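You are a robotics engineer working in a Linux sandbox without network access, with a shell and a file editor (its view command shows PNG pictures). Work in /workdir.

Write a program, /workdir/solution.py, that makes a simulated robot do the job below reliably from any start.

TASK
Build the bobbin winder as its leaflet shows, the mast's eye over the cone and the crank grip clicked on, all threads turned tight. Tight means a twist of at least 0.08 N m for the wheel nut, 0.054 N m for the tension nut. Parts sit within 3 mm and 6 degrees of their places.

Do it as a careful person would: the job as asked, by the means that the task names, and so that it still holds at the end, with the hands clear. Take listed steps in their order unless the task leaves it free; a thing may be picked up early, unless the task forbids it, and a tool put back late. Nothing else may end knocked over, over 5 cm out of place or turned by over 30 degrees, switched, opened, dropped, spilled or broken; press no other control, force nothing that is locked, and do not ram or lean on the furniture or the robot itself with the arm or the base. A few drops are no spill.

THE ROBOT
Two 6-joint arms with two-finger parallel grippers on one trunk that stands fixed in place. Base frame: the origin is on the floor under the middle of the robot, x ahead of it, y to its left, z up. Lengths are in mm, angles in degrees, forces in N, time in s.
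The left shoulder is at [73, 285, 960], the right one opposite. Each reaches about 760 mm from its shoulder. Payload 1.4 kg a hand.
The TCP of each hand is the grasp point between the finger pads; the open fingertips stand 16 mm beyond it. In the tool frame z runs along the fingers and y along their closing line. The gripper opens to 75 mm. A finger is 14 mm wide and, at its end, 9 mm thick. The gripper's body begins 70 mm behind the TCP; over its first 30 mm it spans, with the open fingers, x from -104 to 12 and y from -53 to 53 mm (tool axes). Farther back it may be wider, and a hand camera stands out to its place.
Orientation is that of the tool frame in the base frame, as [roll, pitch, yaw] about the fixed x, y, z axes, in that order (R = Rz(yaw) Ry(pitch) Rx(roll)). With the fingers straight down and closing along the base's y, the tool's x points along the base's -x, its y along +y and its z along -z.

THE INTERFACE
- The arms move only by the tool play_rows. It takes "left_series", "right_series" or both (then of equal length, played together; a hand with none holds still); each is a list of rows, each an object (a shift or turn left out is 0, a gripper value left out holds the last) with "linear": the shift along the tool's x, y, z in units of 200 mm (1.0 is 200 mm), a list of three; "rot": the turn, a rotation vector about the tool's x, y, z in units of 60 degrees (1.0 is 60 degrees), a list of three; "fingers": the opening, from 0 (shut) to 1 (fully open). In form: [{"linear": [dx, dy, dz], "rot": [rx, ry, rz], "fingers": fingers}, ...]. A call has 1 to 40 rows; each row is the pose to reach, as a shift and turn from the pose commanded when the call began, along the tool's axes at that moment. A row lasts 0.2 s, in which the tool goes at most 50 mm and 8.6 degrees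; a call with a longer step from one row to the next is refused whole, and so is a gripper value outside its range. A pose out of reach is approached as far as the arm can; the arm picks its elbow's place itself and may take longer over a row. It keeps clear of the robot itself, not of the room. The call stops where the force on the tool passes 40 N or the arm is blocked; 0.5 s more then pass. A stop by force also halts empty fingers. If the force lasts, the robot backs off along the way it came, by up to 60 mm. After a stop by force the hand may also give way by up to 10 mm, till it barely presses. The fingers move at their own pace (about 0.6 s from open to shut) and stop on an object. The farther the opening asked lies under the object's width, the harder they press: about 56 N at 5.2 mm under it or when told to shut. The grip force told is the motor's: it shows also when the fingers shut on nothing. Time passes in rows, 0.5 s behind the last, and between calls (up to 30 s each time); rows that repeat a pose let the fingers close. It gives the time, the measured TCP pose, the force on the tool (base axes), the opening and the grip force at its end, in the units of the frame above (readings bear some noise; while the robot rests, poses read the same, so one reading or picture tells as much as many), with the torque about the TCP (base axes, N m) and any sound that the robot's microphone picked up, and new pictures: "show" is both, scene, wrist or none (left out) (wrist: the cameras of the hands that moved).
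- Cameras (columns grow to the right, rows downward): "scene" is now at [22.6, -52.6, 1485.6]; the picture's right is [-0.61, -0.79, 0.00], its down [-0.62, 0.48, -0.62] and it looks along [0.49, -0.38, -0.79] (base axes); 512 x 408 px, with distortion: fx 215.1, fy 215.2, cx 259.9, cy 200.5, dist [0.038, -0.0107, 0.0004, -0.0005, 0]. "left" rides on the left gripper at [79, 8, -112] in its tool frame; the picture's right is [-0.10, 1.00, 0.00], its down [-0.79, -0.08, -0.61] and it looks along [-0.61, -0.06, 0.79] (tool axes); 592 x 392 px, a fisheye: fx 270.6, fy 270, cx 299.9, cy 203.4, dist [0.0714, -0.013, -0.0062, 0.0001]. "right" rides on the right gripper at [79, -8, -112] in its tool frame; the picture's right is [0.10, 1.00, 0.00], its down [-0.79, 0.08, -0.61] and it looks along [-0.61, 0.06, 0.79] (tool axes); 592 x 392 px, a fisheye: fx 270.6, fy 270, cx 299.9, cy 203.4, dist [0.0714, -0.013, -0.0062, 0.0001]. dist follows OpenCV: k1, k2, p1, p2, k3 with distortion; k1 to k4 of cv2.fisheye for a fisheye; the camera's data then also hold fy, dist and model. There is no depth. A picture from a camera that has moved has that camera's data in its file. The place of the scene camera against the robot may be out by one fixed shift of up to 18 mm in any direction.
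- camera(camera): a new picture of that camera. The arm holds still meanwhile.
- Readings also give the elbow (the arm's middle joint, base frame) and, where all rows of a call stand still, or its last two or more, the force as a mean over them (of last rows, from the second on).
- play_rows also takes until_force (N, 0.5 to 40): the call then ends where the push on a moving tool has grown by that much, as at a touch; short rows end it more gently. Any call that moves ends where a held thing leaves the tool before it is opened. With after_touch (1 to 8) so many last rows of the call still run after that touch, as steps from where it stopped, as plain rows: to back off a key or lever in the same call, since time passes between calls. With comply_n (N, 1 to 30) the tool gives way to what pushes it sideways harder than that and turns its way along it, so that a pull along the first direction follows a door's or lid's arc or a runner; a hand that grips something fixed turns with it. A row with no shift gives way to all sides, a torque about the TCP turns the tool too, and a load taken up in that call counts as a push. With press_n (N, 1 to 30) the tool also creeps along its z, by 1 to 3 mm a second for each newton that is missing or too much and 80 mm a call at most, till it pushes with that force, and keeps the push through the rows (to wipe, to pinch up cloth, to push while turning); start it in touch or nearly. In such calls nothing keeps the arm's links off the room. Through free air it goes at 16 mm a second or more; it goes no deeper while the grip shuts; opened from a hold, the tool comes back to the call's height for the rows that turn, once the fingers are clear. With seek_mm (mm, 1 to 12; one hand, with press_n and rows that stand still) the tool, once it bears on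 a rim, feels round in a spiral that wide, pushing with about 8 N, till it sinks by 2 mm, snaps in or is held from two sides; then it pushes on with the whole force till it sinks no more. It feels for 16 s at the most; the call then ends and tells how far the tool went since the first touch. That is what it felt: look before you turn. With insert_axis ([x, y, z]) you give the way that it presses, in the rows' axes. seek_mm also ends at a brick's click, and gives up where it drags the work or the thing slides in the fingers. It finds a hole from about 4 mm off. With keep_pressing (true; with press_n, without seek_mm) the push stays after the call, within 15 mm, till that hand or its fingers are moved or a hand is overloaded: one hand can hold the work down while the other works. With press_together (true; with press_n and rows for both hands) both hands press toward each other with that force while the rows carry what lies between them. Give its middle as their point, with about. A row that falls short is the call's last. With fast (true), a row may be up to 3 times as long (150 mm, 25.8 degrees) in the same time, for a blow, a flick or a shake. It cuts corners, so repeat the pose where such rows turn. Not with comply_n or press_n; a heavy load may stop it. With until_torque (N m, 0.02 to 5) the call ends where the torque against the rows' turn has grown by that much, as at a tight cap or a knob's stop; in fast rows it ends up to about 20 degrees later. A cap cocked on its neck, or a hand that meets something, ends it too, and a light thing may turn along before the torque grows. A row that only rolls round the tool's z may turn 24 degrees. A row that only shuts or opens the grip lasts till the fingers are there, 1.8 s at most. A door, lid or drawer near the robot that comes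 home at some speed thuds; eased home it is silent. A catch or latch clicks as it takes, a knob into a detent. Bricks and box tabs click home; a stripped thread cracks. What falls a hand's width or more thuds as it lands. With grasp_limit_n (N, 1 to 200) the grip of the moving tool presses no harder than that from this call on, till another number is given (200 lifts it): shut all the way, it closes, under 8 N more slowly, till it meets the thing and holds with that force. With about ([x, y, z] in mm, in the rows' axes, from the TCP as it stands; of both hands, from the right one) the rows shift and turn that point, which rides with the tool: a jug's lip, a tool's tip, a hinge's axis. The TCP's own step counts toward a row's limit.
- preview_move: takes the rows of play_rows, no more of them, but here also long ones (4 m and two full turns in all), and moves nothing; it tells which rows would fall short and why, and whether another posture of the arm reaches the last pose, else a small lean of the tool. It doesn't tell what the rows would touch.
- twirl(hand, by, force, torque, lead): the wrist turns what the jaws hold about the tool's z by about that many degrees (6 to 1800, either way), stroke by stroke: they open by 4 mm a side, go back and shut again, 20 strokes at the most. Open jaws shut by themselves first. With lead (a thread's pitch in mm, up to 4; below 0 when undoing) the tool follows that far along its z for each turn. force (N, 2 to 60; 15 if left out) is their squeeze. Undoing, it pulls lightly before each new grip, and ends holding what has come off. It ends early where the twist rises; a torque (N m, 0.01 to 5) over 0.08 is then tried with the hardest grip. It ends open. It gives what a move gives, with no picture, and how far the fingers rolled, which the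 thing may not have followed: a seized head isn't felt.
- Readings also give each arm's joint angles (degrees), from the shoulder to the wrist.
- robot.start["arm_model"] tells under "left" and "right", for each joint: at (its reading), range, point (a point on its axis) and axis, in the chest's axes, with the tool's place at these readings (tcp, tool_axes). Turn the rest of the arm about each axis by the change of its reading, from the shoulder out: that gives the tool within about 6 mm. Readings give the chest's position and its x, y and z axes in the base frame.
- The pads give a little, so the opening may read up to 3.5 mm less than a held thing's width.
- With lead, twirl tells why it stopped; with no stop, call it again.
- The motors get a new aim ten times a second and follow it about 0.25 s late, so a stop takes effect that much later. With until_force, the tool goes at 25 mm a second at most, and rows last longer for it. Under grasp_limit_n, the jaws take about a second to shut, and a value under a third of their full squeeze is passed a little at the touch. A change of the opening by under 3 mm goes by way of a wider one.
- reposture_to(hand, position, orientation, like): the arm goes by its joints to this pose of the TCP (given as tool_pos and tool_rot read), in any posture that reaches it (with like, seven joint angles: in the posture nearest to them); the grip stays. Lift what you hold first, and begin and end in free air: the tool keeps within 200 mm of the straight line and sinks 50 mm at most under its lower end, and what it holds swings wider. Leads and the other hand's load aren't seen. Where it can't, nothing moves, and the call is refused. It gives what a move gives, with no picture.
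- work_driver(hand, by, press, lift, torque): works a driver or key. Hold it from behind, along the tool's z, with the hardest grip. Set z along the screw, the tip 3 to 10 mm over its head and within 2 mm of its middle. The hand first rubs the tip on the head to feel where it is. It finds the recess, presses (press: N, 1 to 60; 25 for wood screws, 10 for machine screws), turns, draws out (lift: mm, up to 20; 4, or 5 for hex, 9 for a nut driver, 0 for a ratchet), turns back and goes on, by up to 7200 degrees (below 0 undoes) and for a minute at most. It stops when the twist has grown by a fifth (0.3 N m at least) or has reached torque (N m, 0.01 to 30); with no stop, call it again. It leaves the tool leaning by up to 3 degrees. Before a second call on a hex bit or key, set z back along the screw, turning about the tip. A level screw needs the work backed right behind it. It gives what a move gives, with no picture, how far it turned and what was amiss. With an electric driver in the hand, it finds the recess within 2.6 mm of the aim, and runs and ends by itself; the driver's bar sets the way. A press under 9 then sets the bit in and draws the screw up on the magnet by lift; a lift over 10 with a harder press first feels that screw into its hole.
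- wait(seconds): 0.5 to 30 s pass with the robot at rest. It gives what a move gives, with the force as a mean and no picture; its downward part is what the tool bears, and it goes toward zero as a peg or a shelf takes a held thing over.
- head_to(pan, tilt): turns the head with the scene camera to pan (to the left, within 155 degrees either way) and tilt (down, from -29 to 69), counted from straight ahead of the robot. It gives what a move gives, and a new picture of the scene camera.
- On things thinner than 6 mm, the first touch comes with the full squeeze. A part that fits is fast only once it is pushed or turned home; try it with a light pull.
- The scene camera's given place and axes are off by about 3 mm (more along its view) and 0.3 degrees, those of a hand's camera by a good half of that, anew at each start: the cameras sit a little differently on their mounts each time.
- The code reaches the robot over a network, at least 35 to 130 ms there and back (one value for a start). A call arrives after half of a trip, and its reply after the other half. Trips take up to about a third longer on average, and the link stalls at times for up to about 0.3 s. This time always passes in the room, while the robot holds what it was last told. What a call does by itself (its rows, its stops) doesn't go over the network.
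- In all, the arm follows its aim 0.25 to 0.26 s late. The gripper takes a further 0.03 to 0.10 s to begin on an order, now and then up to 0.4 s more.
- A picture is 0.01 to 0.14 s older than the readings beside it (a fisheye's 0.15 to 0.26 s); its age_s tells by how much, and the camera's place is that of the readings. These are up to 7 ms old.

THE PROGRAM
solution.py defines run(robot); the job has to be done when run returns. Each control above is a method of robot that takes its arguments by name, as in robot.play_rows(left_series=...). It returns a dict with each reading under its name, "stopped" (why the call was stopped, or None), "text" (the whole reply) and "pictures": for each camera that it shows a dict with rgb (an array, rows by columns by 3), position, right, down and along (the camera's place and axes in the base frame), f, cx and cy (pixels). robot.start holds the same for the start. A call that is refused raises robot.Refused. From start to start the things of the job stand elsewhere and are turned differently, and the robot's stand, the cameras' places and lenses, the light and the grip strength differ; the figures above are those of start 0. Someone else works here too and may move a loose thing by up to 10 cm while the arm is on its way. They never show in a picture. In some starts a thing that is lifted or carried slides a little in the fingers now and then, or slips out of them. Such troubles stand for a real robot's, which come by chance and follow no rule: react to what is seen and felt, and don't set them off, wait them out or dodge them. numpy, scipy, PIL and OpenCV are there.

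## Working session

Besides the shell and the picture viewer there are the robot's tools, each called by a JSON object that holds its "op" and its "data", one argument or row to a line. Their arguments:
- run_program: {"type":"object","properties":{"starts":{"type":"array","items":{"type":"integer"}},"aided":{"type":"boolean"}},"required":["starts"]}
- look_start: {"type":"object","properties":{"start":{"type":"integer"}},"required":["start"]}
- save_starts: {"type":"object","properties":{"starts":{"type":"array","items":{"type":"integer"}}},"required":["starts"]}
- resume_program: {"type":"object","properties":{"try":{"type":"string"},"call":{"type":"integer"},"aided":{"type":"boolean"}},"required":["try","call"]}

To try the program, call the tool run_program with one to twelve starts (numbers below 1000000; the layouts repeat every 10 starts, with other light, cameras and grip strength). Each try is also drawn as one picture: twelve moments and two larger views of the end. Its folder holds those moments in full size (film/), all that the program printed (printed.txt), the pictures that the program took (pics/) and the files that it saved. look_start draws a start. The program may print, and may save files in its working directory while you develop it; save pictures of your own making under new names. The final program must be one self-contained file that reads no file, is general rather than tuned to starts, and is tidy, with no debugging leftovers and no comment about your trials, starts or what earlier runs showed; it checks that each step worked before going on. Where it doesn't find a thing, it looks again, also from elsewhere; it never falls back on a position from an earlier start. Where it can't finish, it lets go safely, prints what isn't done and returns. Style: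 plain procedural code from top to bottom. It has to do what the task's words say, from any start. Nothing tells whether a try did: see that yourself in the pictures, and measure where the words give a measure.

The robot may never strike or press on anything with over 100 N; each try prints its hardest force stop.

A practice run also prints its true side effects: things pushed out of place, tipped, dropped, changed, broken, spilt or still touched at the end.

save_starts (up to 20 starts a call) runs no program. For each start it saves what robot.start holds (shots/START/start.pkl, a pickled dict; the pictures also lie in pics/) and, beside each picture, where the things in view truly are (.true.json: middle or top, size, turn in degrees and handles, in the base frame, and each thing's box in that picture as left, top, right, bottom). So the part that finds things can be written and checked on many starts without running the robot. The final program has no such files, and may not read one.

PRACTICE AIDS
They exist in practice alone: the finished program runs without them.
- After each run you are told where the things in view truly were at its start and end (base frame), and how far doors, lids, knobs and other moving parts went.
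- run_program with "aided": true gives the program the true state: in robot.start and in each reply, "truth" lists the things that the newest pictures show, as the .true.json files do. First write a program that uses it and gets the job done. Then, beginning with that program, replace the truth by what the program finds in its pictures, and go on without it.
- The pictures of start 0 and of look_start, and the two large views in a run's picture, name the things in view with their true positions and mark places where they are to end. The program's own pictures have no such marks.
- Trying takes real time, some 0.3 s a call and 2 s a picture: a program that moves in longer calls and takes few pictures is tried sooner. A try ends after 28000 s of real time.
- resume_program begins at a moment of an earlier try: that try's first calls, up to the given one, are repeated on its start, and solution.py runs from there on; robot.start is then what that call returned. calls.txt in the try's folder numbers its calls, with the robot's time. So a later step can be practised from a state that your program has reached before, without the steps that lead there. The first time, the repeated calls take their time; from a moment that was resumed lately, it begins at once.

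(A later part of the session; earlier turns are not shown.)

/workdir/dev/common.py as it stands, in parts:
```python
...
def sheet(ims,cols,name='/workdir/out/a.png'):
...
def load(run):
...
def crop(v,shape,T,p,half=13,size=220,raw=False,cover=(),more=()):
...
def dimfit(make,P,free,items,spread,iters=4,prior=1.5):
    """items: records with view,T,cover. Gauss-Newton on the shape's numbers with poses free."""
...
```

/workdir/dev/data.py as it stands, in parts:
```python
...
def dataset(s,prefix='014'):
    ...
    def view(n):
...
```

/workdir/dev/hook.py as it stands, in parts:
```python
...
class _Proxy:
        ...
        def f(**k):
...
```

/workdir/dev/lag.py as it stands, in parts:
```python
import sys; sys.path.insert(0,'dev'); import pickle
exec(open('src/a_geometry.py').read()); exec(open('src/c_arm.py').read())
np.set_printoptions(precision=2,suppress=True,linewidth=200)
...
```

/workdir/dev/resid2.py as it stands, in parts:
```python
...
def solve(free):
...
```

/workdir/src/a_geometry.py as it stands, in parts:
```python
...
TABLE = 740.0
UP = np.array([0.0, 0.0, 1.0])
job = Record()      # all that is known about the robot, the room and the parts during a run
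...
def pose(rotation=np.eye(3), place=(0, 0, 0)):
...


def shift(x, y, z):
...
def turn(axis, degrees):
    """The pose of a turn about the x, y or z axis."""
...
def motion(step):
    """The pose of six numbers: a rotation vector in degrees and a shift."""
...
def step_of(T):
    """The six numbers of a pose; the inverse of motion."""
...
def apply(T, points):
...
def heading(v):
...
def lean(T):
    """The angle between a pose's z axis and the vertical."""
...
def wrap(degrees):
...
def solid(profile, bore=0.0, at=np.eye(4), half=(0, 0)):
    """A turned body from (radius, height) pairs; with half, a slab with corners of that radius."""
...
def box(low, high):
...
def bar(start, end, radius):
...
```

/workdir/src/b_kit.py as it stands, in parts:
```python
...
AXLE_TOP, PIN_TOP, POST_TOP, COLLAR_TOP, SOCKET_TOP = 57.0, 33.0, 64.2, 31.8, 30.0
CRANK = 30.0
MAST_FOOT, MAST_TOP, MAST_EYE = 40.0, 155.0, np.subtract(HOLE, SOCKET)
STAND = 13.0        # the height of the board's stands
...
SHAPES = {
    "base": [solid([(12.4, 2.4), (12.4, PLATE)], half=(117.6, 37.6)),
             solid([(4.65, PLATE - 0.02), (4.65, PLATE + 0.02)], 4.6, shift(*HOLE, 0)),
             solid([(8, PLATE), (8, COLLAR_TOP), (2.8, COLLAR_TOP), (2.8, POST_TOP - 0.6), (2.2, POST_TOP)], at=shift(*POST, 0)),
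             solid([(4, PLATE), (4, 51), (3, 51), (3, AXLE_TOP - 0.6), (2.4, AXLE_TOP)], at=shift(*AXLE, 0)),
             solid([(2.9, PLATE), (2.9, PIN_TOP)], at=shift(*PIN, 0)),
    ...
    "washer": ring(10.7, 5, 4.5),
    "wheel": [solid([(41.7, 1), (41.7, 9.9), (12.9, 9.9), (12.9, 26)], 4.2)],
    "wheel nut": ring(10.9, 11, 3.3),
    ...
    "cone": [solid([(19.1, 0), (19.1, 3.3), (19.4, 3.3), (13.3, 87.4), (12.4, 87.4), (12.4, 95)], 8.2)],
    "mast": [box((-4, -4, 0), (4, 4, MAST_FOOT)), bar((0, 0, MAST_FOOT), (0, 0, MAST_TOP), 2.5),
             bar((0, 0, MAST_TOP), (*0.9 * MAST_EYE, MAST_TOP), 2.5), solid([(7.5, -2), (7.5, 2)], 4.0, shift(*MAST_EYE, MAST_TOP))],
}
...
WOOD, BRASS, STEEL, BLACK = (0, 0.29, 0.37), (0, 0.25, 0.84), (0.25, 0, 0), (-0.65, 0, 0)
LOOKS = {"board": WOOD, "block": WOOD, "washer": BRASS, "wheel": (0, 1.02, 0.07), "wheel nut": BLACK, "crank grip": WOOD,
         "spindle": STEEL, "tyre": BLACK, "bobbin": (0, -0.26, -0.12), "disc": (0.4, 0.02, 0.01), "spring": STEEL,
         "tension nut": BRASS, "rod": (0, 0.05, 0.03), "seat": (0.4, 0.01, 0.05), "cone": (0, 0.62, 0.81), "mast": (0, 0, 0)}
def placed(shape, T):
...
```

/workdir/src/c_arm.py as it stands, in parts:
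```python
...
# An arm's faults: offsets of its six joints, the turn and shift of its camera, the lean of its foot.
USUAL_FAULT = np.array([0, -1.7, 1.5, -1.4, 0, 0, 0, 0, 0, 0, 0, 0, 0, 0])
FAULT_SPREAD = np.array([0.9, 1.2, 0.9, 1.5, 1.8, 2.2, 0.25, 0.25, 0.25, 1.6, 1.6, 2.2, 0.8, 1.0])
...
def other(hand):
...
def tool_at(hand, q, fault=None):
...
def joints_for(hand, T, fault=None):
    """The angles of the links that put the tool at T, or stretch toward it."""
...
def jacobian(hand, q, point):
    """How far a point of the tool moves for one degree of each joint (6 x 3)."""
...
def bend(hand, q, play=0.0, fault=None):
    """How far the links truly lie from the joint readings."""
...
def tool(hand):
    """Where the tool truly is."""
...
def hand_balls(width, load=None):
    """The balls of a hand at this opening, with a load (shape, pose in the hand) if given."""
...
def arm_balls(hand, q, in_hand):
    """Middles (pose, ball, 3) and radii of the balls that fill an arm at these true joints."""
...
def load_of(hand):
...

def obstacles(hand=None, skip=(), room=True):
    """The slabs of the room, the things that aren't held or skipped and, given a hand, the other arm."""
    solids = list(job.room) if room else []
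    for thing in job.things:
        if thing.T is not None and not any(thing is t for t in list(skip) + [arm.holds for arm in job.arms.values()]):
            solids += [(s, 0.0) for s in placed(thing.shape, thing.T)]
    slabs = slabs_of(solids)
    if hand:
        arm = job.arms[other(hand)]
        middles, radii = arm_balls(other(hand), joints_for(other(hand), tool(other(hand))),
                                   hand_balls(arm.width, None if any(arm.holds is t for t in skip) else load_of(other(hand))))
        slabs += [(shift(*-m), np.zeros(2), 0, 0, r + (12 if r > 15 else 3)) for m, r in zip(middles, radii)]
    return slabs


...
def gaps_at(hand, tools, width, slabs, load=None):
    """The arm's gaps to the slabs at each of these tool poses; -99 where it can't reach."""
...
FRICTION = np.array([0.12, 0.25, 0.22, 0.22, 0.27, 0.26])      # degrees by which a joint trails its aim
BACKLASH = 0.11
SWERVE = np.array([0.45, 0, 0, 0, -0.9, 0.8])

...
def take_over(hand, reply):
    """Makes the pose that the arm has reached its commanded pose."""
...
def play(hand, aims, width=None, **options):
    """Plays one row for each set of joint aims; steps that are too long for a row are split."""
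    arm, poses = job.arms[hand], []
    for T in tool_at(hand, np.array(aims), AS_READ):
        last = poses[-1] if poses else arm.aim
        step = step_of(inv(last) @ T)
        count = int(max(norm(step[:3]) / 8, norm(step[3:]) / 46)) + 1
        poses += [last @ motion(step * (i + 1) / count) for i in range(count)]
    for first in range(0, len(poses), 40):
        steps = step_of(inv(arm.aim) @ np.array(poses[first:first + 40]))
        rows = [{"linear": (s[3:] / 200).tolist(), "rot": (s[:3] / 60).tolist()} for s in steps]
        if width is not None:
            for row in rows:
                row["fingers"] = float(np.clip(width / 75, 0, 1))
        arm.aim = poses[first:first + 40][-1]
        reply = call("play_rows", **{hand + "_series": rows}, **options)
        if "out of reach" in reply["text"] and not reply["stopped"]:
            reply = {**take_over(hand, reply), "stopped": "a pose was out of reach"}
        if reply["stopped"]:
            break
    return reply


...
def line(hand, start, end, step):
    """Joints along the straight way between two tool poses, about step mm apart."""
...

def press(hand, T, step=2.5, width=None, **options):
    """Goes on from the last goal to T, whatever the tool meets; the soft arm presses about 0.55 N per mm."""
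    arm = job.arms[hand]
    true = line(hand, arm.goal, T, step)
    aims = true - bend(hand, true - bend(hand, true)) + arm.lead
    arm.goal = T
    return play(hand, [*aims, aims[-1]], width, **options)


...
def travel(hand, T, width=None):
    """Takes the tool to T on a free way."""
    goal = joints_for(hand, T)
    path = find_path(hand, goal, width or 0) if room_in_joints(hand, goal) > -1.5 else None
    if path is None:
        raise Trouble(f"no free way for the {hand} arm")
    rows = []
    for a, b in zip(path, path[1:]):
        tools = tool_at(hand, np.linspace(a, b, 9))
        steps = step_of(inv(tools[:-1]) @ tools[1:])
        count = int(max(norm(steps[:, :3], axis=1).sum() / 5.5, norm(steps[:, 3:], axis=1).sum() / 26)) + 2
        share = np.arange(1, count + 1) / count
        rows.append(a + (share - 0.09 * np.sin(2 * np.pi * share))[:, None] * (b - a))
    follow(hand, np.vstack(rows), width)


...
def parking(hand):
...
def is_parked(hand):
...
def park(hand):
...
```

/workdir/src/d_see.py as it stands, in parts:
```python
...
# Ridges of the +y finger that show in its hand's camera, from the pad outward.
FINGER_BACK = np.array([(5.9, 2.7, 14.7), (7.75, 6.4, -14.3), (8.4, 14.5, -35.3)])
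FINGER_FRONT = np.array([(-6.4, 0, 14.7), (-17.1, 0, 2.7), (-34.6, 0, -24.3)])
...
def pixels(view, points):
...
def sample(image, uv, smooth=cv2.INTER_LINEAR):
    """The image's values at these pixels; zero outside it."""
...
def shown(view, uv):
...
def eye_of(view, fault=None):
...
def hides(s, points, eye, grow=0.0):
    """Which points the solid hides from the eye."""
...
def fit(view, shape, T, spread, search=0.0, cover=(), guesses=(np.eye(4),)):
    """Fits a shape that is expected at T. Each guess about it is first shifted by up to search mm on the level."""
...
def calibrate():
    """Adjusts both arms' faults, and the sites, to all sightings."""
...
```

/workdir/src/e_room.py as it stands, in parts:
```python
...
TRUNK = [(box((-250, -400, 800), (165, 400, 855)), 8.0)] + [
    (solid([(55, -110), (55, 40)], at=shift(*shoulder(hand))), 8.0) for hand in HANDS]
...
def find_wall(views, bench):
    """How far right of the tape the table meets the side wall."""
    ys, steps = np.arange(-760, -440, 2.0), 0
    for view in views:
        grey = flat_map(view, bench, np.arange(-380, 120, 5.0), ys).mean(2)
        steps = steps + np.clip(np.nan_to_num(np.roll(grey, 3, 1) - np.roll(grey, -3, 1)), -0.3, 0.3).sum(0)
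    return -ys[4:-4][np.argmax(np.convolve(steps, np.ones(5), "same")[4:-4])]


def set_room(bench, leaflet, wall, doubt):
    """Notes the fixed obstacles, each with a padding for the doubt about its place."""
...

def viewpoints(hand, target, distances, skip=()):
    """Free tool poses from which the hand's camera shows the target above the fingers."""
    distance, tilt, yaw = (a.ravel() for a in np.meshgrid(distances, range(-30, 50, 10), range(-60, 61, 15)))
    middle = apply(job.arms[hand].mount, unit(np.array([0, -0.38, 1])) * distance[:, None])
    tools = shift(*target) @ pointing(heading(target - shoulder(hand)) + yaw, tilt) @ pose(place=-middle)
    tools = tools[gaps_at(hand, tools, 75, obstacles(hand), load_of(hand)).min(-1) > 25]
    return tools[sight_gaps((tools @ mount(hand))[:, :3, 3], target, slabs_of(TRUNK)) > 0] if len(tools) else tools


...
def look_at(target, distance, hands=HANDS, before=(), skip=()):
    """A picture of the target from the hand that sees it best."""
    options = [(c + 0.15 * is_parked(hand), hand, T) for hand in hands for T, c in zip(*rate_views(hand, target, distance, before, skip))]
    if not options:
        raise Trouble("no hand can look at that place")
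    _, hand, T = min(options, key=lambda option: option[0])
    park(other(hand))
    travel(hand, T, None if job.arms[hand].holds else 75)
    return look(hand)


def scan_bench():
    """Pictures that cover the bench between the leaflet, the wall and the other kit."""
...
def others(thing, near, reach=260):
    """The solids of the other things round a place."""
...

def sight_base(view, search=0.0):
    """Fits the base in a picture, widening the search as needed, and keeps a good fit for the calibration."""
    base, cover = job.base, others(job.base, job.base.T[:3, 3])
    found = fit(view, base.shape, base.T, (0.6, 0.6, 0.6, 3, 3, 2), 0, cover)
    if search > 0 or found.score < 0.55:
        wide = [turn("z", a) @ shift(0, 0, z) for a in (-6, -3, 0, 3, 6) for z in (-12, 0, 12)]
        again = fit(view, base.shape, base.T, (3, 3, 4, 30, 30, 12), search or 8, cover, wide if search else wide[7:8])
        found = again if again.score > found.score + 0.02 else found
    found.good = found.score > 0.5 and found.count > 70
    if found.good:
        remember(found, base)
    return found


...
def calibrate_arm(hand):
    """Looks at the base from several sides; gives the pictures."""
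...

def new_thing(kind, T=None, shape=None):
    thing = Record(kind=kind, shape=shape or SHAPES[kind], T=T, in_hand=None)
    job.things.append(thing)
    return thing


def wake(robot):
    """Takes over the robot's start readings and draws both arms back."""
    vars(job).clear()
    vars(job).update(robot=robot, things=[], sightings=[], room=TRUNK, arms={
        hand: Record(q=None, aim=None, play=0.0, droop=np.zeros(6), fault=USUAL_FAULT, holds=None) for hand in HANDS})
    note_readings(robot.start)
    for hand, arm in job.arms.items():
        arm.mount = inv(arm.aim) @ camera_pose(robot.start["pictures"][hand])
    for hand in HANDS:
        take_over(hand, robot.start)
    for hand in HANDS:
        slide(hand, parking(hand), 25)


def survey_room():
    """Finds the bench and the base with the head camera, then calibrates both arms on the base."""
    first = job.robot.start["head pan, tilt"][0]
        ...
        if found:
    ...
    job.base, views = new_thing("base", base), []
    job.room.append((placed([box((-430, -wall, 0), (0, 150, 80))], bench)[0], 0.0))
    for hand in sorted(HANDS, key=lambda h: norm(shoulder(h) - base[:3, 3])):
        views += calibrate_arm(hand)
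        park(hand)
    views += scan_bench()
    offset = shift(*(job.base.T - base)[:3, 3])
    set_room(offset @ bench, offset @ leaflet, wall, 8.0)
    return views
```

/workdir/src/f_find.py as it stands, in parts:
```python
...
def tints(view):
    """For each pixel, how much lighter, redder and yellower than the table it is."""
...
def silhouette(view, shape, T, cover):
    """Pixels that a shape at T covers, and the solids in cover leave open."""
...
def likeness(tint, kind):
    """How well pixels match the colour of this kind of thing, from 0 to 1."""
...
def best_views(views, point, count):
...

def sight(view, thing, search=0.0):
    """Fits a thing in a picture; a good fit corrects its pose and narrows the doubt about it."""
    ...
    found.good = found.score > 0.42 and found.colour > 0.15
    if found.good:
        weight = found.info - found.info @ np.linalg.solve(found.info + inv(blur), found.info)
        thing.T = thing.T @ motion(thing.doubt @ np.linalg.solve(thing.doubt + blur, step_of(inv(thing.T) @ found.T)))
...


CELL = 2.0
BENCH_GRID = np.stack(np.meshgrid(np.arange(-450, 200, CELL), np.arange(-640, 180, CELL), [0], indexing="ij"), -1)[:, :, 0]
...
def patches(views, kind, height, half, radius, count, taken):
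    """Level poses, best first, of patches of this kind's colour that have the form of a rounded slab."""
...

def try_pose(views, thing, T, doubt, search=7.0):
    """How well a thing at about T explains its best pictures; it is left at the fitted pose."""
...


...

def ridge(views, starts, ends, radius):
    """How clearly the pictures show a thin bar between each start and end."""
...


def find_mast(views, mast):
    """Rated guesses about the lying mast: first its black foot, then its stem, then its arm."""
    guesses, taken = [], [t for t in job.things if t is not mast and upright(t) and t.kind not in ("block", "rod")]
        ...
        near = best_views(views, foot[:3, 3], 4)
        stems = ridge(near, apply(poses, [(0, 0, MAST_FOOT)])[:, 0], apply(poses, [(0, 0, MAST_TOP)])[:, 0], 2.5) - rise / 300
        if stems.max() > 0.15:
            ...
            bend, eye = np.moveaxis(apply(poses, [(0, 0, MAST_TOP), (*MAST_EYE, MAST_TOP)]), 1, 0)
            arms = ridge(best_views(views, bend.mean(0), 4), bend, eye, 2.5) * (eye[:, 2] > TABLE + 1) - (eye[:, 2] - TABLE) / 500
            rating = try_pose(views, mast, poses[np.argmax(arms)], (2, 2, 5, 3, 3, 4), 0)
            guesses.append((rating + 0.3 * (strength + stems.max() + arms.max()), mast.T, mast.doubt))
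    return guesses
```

```bash
cd /workdir && cat > dev/dims3.py <<'E'
exec(open('/workdir/dev/data.py').read())
M=pickle.load(open('out/masts.pkl','rb')); items=[]; pins=[]
def make(P): return [box((-P['h'],-P['h'],P['z0']),(P['h'],P['h'],P['f'])),bar((0,0,P['f']),(0,0,P['t']),P['r']),bar((0,0,P['t']),(*0.91*MAST_EYE,P['t']),P['r']),solid([(P['e'],-P['k']),(P['e'],P['k'])],P['b'],shift(*MAST_EYE,P['t']))]
def wheel(P): return SHAPES['wheel'][:1]+[solid([(P['r'],9.9),(P['r'],P['t'])],at=shift(P['c'],0,0))]
ims=[];ims2=[]
for s in (30,31,32,33,34,36,37,38):
    D=dataset(s)
    for k,n in D.close:
        if k=='mast':
            v=D.view(n); f=fit(v,SHAPES['mast'],M[s],(2,2,5,4,4,4),10)
            if f.score>.55: items.append(Record(view=v,T=f.T,cover=(),s=s))
        if k=='wheel' and s not in (31,34):
            v=D.view(n); f=fit(v,SHAPES['wheel'][:1],D.true['wheel'],(.5,.5,.1,8,8,2),15)
            Ts=f.T@turn('z',np.arange(0,360,2.)); job.bench,job.leaflet,job.wall=D.bench,D.leaflet,600
            sc=ridge([v],apply(Ts,[(30,0,10)])[:,0],apply(Ts,[(30,0,22)])[:,0],2.5); i=np.argmax(sc); print(s,round(f.score,2),2*i,sc[i].round(2),np.sort(sc[abs(wrap(2*(np.arange(180)-i)))>20])[-1].round(2))
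            if f.score>.5: pins.append(Record(view=v,T=Ts[i],cover=(),s=s))
P=dimfit(make,dict(h=4,z0=0,f=40,t=155,r=2.5,e=7,k=2,b=4),['h','f','t','r','e','k','b'],items,(1.5,1.5,3,2,2,2),5)
Q=dimfit(wheel,dict(r=2.5,t=24,c=30),['r','t','c'],pins,(.5,.5,5,2,2,1),5)
items.sort(key=lambda m:norm(m.view.T[:3,3]-m.T[:3,3]))
for m in items[:4]: ims+=[crop(m.view,make(P),m.T,(0,0,22),30,220,raw) for raw in (1,0)]
items.sort(key=lambda m:norm(m.view.T[:3,3]-apply(m.T,(-55,-38,155))))
for m in items[:4]: ims+=[crop(m.view,make(P),m.T,(-50,-35,155),20,220,raw) for raw in (1,0)]
for m in pins[:4]: ims+=[crop(m.view,wheel(Q),m.T,(30,0,17),18,220,raw) for raw in (1,0)]
sheet(ims,8)
E
timeout 500 python dev/dims3.py
```

```text
30 0.82 276 0.15 0.0
30 0.83 260 0.98 0.1
32 0.75 258 0.57 0.06
32 0.77 266 1.0 0.1
33 0.8 270 0.45 0.0
33 0.82 274 1.0 0.07Traceback (most recent call last):
  File "/workdir/dev/dims3.py", line 13, in <module>
    v=D.view(n); f=fit(v,SHAPES['wheel'][:1],D.true['wheel'],(.5,.5,.1,8,8,2),15)
                   ~~~^^^^^^^^^^^^^^^^^^^^^^^^^^^^^^^^^^^^^^^^^^^^^^^^^^^^^^^^^^^
  File "/workdir/src/d_see.py", line 240, in fit
    grid = np.arange(0, search + 0.1, distance / 200)
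ValueError: arange: cannot compute length
```

```bash
cd /workdir && sed -i 's/for s in (30,31,32,33,34,36,37,38):/for s in (30,31,32,33,34,36,37,38):/; s/        if k==.mast.:/        if np.isnan(D.view(n).T).any(): continue\n&/' dev/dims3.py && timeout 500 python dev/dims3.py 2>&1 | tail -8
```

```text
32 0.75 258 0.57 0.06
32 0.77 266 1.0 0.1
33 0.8 270 0.45 0.0
33 0.82 274 1.0 0.07
37 0.81 264 1.0 0.08
37 0.78 254 0.29 0.1
score 0.69 7 {'h': (3.92, 0.04), 'f': (40.66, 0.31), 't': (155.16, 0.55), 'r': (1.88, 0.03), 'e': (7.04, 0.15), 'k': (1.57, 0.17), 'b': (4.63, 0.28)}
score 0.767 8 {'r': (2.27, 0.06), 't': (24.63, 0.34), 'c': (30.68, 0.12)}
```

View /workdir/out/a.png

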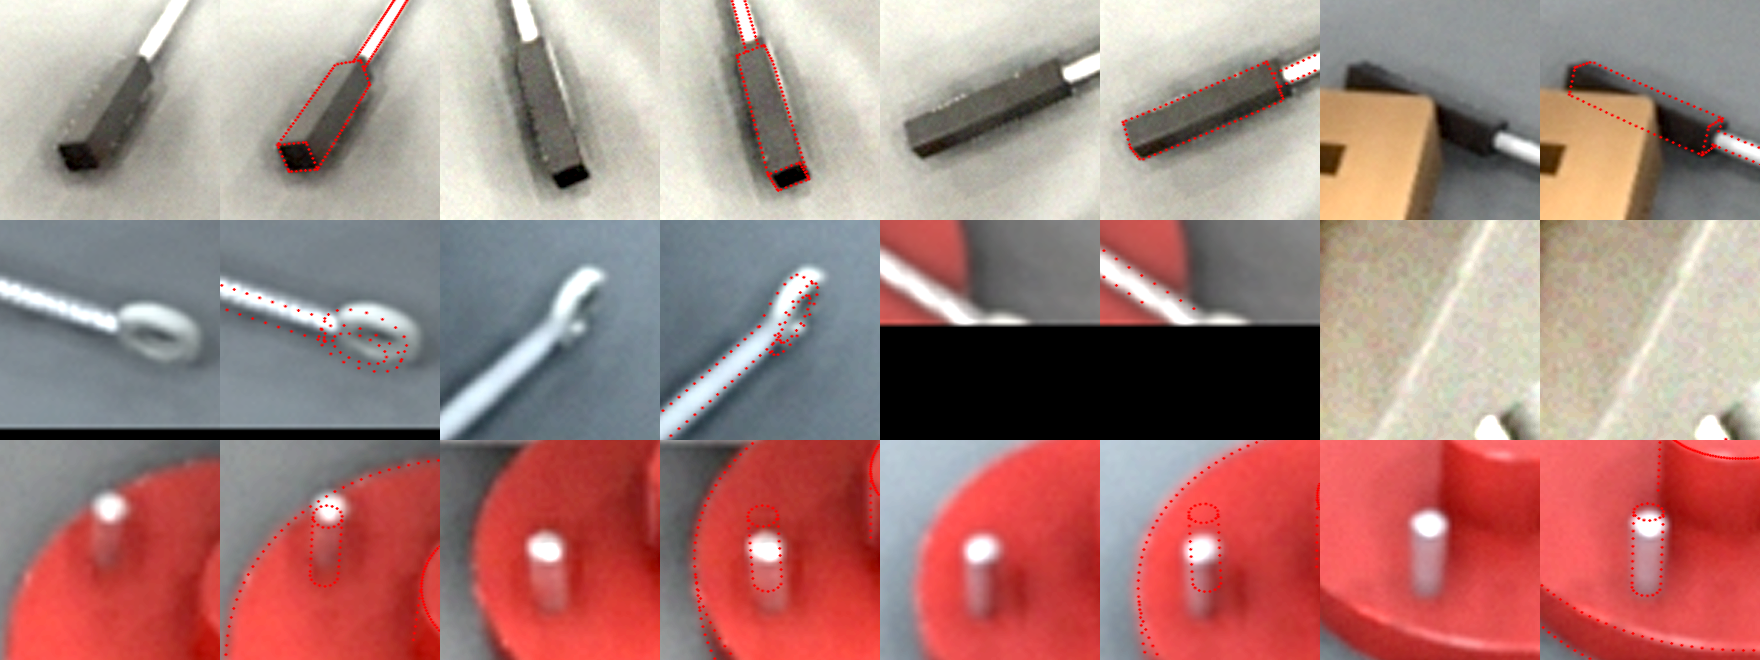

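```bash
cd /workdir && python - <<'E'
s=open('dev/dims3.py').read()
s=s.replace("sc=ridge([v],apply(Ts,[(30,0,10)])[:,0],apply(Ts,[(30,0,22)])[:,0],2.5);","sc=(lambda t:(t[...,0]-abs(t[...,1])).mean(-1))(sample(tints(v),pixels(v,apply(Ts,[(30+a,b,24) for a in (-1,1) for b in (-1,1)]))));")
s=s.replace("if k=='mast':","if 0:").replace("P=dimfit(make","#").replace("for m in items[:4]","for m in []").replace("pins[:4]","pins[:8]")
open('dev/dims4.py','w').write(s)
E
timeout 500 python dev/dims4.py 2>&1 | tail -14
```

```text
30 0.82 270 -0.07 -0.35
30 0.83 112 0.02 -0.0
32 0.75 154 0.02 -0.01
32 0.77 76 0.03 0.02
33 0.8 270 0.14 -0.43
33 0.82 58 0.05 0.03
37 0.81 162 -0.14 -0.18
37 0.78 156 0.01 0.0
score 0.76 8 {'r': (2.28, 0.09), 't': (24.13, 0.38), 'c': (31.26, 0.21)}
```

```bash
cd /workdir && cat > dev/dims4.py <<'E'
exec(open('/workdir/dev/data.py').read())
pins=[]
def wheel(P): return SHAPES['wheel'][:1]+[solid([(P['r'],9.9),(P['r'],P['t'])],at=shift(P['c'],0,0))]
for s in (30,32,33,35,37,38,39):
    D=dataset(s); job.bench,job.leaflet,job.wall=D.bench,D.leaflet,600; sc=0; vs=[]
    yaw,r,z=np.meshgrid(np.arange(0,360,1.),np.arange(24,38,.5),np.arange(16,30,.5),indexing='ij'); pts=np.stack([r*np.cos(np.radians(yaw)),r*np.sin(np.radians(yaw)),z],-1).reshape(-1,3)
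    for k,n in D.close:
        v=D.view(n)
        if k=='wheel' and not np.isnan(v.T).any():
            f=fit(v,SHAPES['wheel'][:1],D.true['wheel'],(.5,.5,.1,8,8,2),15)
            if f.score<.6: continue
            t=cv2.GaussianBlur(tints(v),(0,0),1.5); t=sample(t,pixels(v,apply(f.T,pts))); sc=sc+t[:,0]-.3*abs(t[:,1]); vs.append((v,f.T))
    if len(vs)<2: continue
    i=np.argmax(sc); print(s,len(vs),yaw.flat[i],r.flat[i],z.flat[i],sc[i])
    pins+=[Record(view=v,T=T@turn('z',yaw.flat[i]),cover=()) for v,T in vs]
Q=dimfit(wheel,dict(r=2.5,t=22,c=32),['r','t','c'],pins,(.5,.5,2,2,2,1),5)
sheet([crop(m.view,wheel(Q),m.T,(30,0,17),18,220,raw) for m in pins[:8] for raw in (1,0)],8)
E
timeout 500 python dev/dims4.py 2>&1 | tail -14
```

```text
30 2 269.0 32.0 23.0 0.6021514
32 2 270.0 32.5 23.5 0.7645117
33 2 270.0 32.0 23.0 1.7148519
37 2 271.0 32.5 23.5 0.7130616
score 0.785 8 {'r': (2.41, 0.06), 't': (23.21, 0.2), 'c': (31.7, 0.1)}
```

```bash
cd /workdir && python - <<'E'
import re
def sub(f,a,b,n=1):
    s=open(f).read(); assert a in s,(f,a); open(f,'w').write(s.replace(a,b,n))
k='src/b_kit.py'
sub(k,'CRANK = 30.0\nMAST_FOOT, MAST_TOP, MAST_EYE = 40.0, 155.0,','CRANK, CRANK_TOP = (32.0, 0.0), 23.1       # the crank pin, on the wheel\nMAST_FOOT, MAST_TOP, MAST_EYE = 40.5, 155.5,')
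sub(k,'(12.9, 26)], 4.2)],','(12.9, 26)], 4.2),\n              solid([(2.45, 9.9), (2.45, CRANK_TOP)], at=shift(*CRANK, 0))],')
sub(k,'''bar((0, 0, MAST_FOOT), (0, 0, MAST_TOP), 2.5),
             bar((0, 0, MAST_TOP), (*0.9 * MAST_EYE, MAST_TOP), 2.5), solid([(7.5, -2), (7.5, 2)], 4.0, shift(*MAST_EYE, MAST_TOP))],''',
'''bar((0, 0, MAST_FOOT), (0, 0, MAST_TOP), 2),
             bar((0, 0, MAST_TOP), (*0.9 * MAST_EYE, MAST_TOP), 2), solid([(7, -1.6), (7, 1.6)], 3.8, shift(*MAST_EYE, MAST_TOP))],''')
c='src/c_arm.py'
sub(c,'''def obstacles(hand=None, skip=(), room=True):
    """The slabs of the room, the things that aren't held or skipped and, given a hand, the other arm."""''','''def obstacles(hand=None, skip=(), room=True, parked=False):
    """The slabs of the room, the things that aren't held or skipped and, given a hand, the other arm."""''')
sub(c,'''        arm = job.arms[other(hand)]
        middles, radii = arm_balls(other(hand), joints_for(other(hand), tool(other(hand))),
                                   hand_balls(arm.width, None if any(arm.holds is t for t in skip) else load_of(other(hand))))''',
'''        hand = other(hand)
        middles, radii = arm_balls(hand, joints_for(hand, parking(hand) if parked else tool(hand)), hand_balls(75))''')
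sub(c,'''    solids = list(job.room) if room else []''','''    solids = job.room + job.unknown if room else []''')
sub(c,'''def press(hand, T, step=2.5, width=None, **options):
    """Goes on from the last goal to T, whatever the tool meets; the soft arm presses about 0.55 N per mm."""
    arm = job.arms[hand]
    true = line(hand, arm.goal, T, step)
    aims = true - bend(hand, true - bend(hand, true)) + arm.lead
    arm.goal = T
    return play(hand, [*aims, aims[-1]], width, **options)
''','''def force_through(hand, true, width=None, **options):
    """Aims at these joints in turn, whatever the tool meets; the soft arm presses about 0.55 N per mm."""
    arm = job.arms[hand]
    aims = true - bend(hand, true - bend(hand, true)) + arm.lead
    arm.goal = tool_at(hand, true[-1])
    return play(hand, [*aims, aims[-1]], width, **options)


def press(hand, T, step=2.5):
    return force_through(hand, line(hand, job.arms[hand].goal, T, step))


def push_down(hand, point, newtons):
    """Presses straight down at a point of the tool, by loading each joint as that force needs."""
    q = joints_for(hand, tool(hand))
    load = -newtons * np.degrees(jacobian(hand, q, point)[:, 2]) / 1000 / STIFFNESS
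    return force_through(hand, q + np.minimum(np.linspace(0.15, 1.3, 9), 1)[:, None] * load)
''')
sub(c,'''BACKLASH = 0.11
''','''STIFFNESS = np.array([1.4, 1.4, 1.4, 0.175, 0.175, 0.175])      # N m per degree
BACKLASH = 0.11
''')
sub(c,'''            reply = {**take_over(hand, reply), "stopped": "a pose was out of reach"}
''','''            reply = {**take_over(hand, reply), "stopped": "a pose was out of reach"}
''')
sub(c,'''    """Takes the tool to T on a free way."""
''','''    """Takes the tool to T on a free way."""
    if not is_parked(other(hand)) and not np.allclose(T, parking(hand)):
        travel(other(hand), parking(other(hand)))
''')
e='src/e_room.py'
sub(e,"gaps_at(hand, tools, 75, obstacles(hand), load_of(hand))","gaps_at(hand, tools, 75, obstacles(hand, parked=True), load_of(hand))")
sub(e,"def viewpoints(hand, target, distances, skip=()):","def viewpoints(hand, target, distances):")
sub(e,"    park(other(hand))\n    travel(hand, T, None","    travel(hand, T, None")
sub(e,"    ys, steps = np.arange(-760, -440, 2.0), 0","    ys, steps = np.arange(-650, -550, 2.0), 0")
sub(e,'''    thing = Record(kind=kind, shape=shape or SHAPES[kind], T=T, in_hand=None)''','''    thing = Record(kind=kind, shape=SHAPES[kind], T=T, doubt=None, seat=None)''')
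sub(e,"def new_thing(kind, T=None, shape=None):","def new_thing(kind, T=None):")
sub(e,"room=TRUNK, arms={","room=TRUNK, unknown=[], arms={")
sub(e,'''    job.room.append((placed([box((-430, -wall, 0), (0, 150, 80))], bench)[0], 0.0))''','''    job.unknown = [(placed([box((-430, -wall, 0), (0, 150, 80))], bench)[0], 0.0)]''')
sub(e,'''        views += calibrate_arm(hand)
        park(hand)
    views += scan_bench()
    offset = shift(*(job.base.T - base)[:3, 3])
    set_room(offset @ bench, offset @ leaflet, wall, 8.0)
    return views''','''        views += calibrate_arm(hand)[:1]
    for view in scan_bench():
        sight_base(view, 20)
        views.append(view)
    calibrate()
    for view in views:
        view.T = eye_of(view)
    offset = shift(*(job.base.T - base)[:3, 3])
    set_room(offset @ bench, offset @ leaflet, find_wall(views, offset @ bench), 7.0)
    return views''')
sub(e,'''def sight_base(view, search=0.0):
    """Fits the base in a picture, widening the search as needed, and keeps a good fit for the calibration."""''','''def sight_base(view, search=0.0, keep=True):
    """Fits the base in a picture, widening the search as needed, and keeps a good fit for the calibration."""''')
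sub(e,"    if found.good:\n        remember","    if found.good and keep:\n        remember")
sub('src/d_see.py',"FINGER_BACK = ","FINGER_BACK = ")
sub('src/c_arm.py',"USUAL_FAULT = np.array([0, -1.7, 1.5, -1.4, 0, 0, 0, 0, 0, 0, 0, 0, 0, 0])","USUAL_FAULT = np.array([0, -1.7, 1.5, -1.4, 0, 0, 0, 0, 0, 0, 0, 0, 0, -0.5])")

f='src/f_find.py'
s=open(f).read()
a=s.index('def sight(view'); b=s.index('CELL = 2.0')
s=s[:a]+'''def blur_of(view, thing):
    """The doubt about the camera's own pose, as it bears on a thing in the picture."""
    return np.diag(np.repeat([0.3, 0.5 + norm(thing.T[:3, 3] - view.T[:3, 3]) / 200], 3) ** 2)


def fit_thing(view, thing, search=0.0):
    cover = others(thing, thing.T[:3, 3])
    found = fit(view, thing.shape, thing.T, thing.doubt + blur_of(view, thing), search, cover)
    covered = silhouette(view, thing.shape, found.T, cover)
    found.colour = likeness(sample(tints(view), covered), thing.kind).mean() if len(covered) else 0.0
    found.good = found.score > 0.42 and found.colour > 0.15
    return found


def sight(view, thing, search=0.0):
    """Fits a thing in a picture; a good fit corrects its pose and narrows the doubt about it."""
    found, blur = fit_thing(view, thing, search), blur_of(view, thing)
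    if found.good:
        weight = found.info - found.info @ np.linalg.solve(found.info + inv(blur), found.info)
        thing.T = thing.T @ motion(thing.doubt @ np.linalg.solve(thing.doubt + blur, step_of(inv(thing.T) @ found.T)))
        thing.doubt = inv(inv(thing.doubt) + weight)
    return found


def suppose(thing, T, across, tipping=0.3, high=0.3):
    """Takes a thing to be at T, give or take so many mm across, degrees of tipping and mm in height."""
    round_ = lean(T) < 20 and thing.kind not in ("board", "block", "wheel", "mast")
    frame = np.kron(np.eye(2), T[:3, :3])
    thing.T, thing.doubt = T, frame.T @ np.diag(np.square([tipping, tipping, 0.3 if round_ else 3, across, across, high])) @ frame


def middle_of(thing):
    return apply(thing.T, (-12, -8, 90) if thing.kind == "mast" else (0, 0, thing.shape[0].z[-1] / 2))


'''+s[b:]
a=s.index('def try_pose'); b=s.index('def ridge')
s=s[:a]+'''def judge(views, thing, search):
    """A guess: how well the thing, as it is supposed to be, explains its best pictures, and its fitted pose."""
    fits = [sight(view, thing, search) for view in best_views(views, middle_of(thing), 3)]
    return Record(rating=sum(found.score + 0.25 * found.colour for found in fits) / (len(fits) + 0.1), T=thing.T, doubt=thing.doubt)


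def upright(thing):
    return thing.T is not None and lean(thing.T) < 20


def first(kind):
    return next((thing for thing in job.things if thing.kind == kind and thing.T is not None), None)


def turn_to_crank(views, wheel):
    """Turns the wheel's pose to where the light top of its crank pin shows."""
    poses, light = wheel.T @ turn("z", np.arange(0, 360, 1.5)), 0
    tops = apply(poses, [(*CRANK, CRANK_TOP)])[:, 0]
    for view in best_views(views, wheel.T[:3, 3], 3):
        tint = cv2.GaussianBlur(tints(view), (0, 0), 1.2)
        top, foot = (sample(tint, pixels(view, tops - down * UP)) for down in (0, 13))
        free = ~np.any([np.zeros(len(tops), bool)] + [hides(s, tops, view.T[:3, 3], 3) for s in others(wheel, tops[0]) + placed(wheel.shape[:1], wheel.T)], 0)
        rim = sample(tint, pixels(view, np.roll(tops, 7, 0))) + sample(tint, pixels(view, np.roll(tops, -7, 0)))
        light = light + free * shown(view, pixels(view, tops)) * (top[:, 0] - rim[:, 0] / 2 - 0.3 * abs(top[:, 1]) + 0.15 * rim[:, 1])
    wheel.T = poses[np.argmax(light)]


def guess_upright(views, thing):
    """Guesses about a thing that stands on the table or on one of the board's stands."""
    body, board = thing.shape[0], first("board")
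    taken = [t for t in job.things if t is not thing and upright(t) and (t is not board or LOOKS[thing.kind] == WOOD)]
    found, guesses = patches(views, thing.kind, 6 * round(min(0.6 * body.z[-1], 24) / 6), body.half, body.r.max(), 9, taken), []
    places = [(strength, T) for strength, T in found if strength > 0.25 * found[0][0]]
    if board and thing.kind in ("washer", "disc"):
        places += [(0.8, T) for T in board.T @ shift(np.array([-60, 0, 60]), 0, STAND)
                   if all(norm((T - t.T)[:2, 3]) > 15 for t in taken)]
    for strength, T in places:
        suppose(thing, T, 7)
        if thing.kind == "wheel":
            judge(views, thing, 16)
            turn_to_crank(views, thing)
            suppose(thing, thing.T, 4)
        guesses.append(judge(views, thing, 6 + 0.3 * max(body.r.max(), body.z[-1] / 2, body.half.min())))
        guesses[-1].rating += 0.25 * strength
    return guesses


def guess_rod(views, rod):
    """Guesses about the rod in either end of its block."""
    guesses, block = [], first("block")
    for x in (-25, 25) if block else ():
        suppose(rod, block.T @ shift(x, 0, 6), 1.5, 1.5)
        guesses.append(judge(views, rod, 3))
    return guesses


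'''+s[b:]
s=s.replace('''def find_mast(views, mast):
    """Rated guesses''','''def guess_mast(views, mast):
    """Guesses''').replace('''            rating = try_pose(views, mast, poses[np.argmax(arms)], (2, 2, 5, 3, 3, 4), 0)
            guesses.append((rating + 0.3 * (strength + stems.max() + arms.max()), mast.T, mast.doubt))
''','''            suppose(mast, poses[np.argmax(arms)], 4, 3.5, 1.5)
            guesses.append(judge(views, mast, 0))
            guesses[-1].rating += 0.2 * (strength + stems.max() + arms.max())
''').replace("[:, 0], 2.5)","[:, 0], 2)").replace("bend, eye, 2.5)","bend, eye, 2)")
s+='''

def guesses_about(views, thing):
    guesses = {"mast": guess_mast, "rod": guess_rod}.get(thing.kind, guess_upright)(views, thing)
    thing.T = None
    return sorted(guesses, key=lambda guess: -guess.rating)


def find(views, thing):
    """Finds a thing in these pictures; where they leave a doubt, it adds closer ones of the likeliest places."""
    checked = []
    for _ in range(6):
        guesses = guesses_about(views, thing)
        if not guesses:
            return False
        best = guesses[0]
        rival = max([g.rating for g in guesses if norm((g.T - best.T)[:3, 3]) > 15 and thing.kind != "disc"], default=0)
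        unchecked = [g for g in guesses if all(norm((g.T - T)[:3, 3]) > 25 for T in checked)]
        if best.rating > max(0.8, rival + 0.2) or best.rating > 0.7 and not any(g is best for g in unchecked):
            thing.T, thing.doubt = best.T, best.doubt
            return True
        if not unchecked:
            return False
        thing.T = unchecked[0].T
        checked.append(thing.T)
        views.append(look_at(middle_of(thing), 200, before=best_views(views, middle_of(thing), 1), skip=[thing]))
    thing.T = None
    return False


def find_parts(views):
    """Finds the plainest things first, since they tell where the others can't be."""
    for kind in ("wheel", "cone", "board", "block", "rod", "washer", "disc", "disc", "seat", "crank grip", "bobbin",
                 "tension nut", "tyre", "wheel nut", "mast", "spindle", "spring"):
        find(views, new_thing(kind))
'''
open(f,'w').write(s)
E
cat > dev/findtest.py <<'E'
exec(open('/workdir/dev/data.py').read())
state={}
for s in map(int,sys.argv[1:] or range(30,40)):
    t0=time.time(); D=dataset(s); job.bench,job.leaflet,job.wall=D.bench,D.leaflet,600; job.things=[]; job.base=new_thing('base',D.base)
    views=[v for v in map(D.view,D.scan[-6:]+D.scan[:1]+D.scan[6:7]) if not np.isnan(v.T).any()]; wall=find_wall(views,D.bench)
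    w,d,d2=D.true['washer'],D.true['disc'],D.true['disc2']; D.true['board']=shift(*((w+d+d2)/3)[:2,3],TABLE); D.true['block']=shift(0,0,-6)@D.true['rod']@shift(25,0,0); txt=''
    for kind in ("wheel", "cone", "board", "block", "rod", "washer", "disc", "disc", "seat", "crank grip", "bobbin","tension nut", "tyre", "wheel nut", "mast", "spindle", "spring"):
        th=new_thing(kind); g=guesses_about(views,th)
        if not g: txt+=f' {kind}:NONE'; continue
        th.T,th.doubt=g[0].T,g[0].doubt
        if kind=='mast': err=norm(apply(th.T,(-29,-20.5,79))-D.mast)
        else: err=min(norm((T-th.T)[:2,3]) for k,T in D.true.items() if k.rstrip('2')==kind)
        if kind=='wheel': txt+=f' crank {wrap(heading((inv(D.true[kind])@th.T)[:3,0])-270):.0f}'
        second=max([x.rating for x in g if norm((x.T-th.T)[:3,3])>15],default=0)
        if err>7 or (g[0].rating-second<.2 and kind!='disc') or g[0].rating<.8: txt+=f' {kind}:{g[0].rating:.2f}/{second:.2f} e{err:.0f}'
        if err>15 and kind in D.true: th.T=D.true[kind]
    print(s,f'{time.time()-t0:.0f}s',wall,txt); state[s]=(job.things,job.bench,job.leaflet,wall,{h:(a.fault,a.mount) for h,a in job.arms.items()})
pickle.dump(state,open(f'out/state{sys.argv[1] if sys.argv[1:] else ""}.pkl','wb'))
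E
(OMP_NUM_THREADS=1 python dev/findtest.py 30 31 32 33 34 > out/f1.txt 2>&1 &  OMP_NUM_THREADS=1 python dev/findtest.py 35 36 37 38 39 > out/f2.txt 2>&1; wait); cat out/f1.txt out/f2.txt
```

```text
30 25s 598.0  crank -0 cone:0.64/0.53 e8 board:0.71/0.52 e8 rod:0.77/0.30 e1 washer:0.87/0.63 e8 tension nut:0.78/0.61 e1 spindle:0.74/0.44 e1 spring:0.64/0.58 e4
31 22s 590.0  crank 0 board:0.80/0.47 e2 rod:0.74/0.27 e1 washer:1.13/0.97 e1 mast:1.14/0.94 e4 spindle:0.70/0.47 e2 spring:0.75/0.53 e1
32 20s 590.0  crank -0 cone:0.90/0.87 e9 block:0.76/0.43 e3
33 21s 606.0  crank 1 board:0.79/0.57 e0 spindle:0.79/0.61 e3 spring:0.90/0.80 e2
34 17s 606.0  crank -1 board:0.77/0.65 e1 tyre:0.82/0.68 e3
35 23s 588.0  crank 1 cone:0.97/0.79 e5
36 21s 592.0  crank -0 cone:0.97/0.87 e5 mast:1.04/0.74 e12
37 21s 594.0  crank -1 wheel nut:0.83/0.68 e3 mast:1.16/1.07 e3 spindle:0.76/0.53 e1 spring:0.88/0.72 e1
38 21s 592.0  crank 1 board:0.77/0.43 e2 rod:0.76/0.28 e1 tyre:0.87/0.68 e2
39 17s 586.0  crank -1 rod:0.57/0.38 e5 spring:0.83/0.64 e0
```

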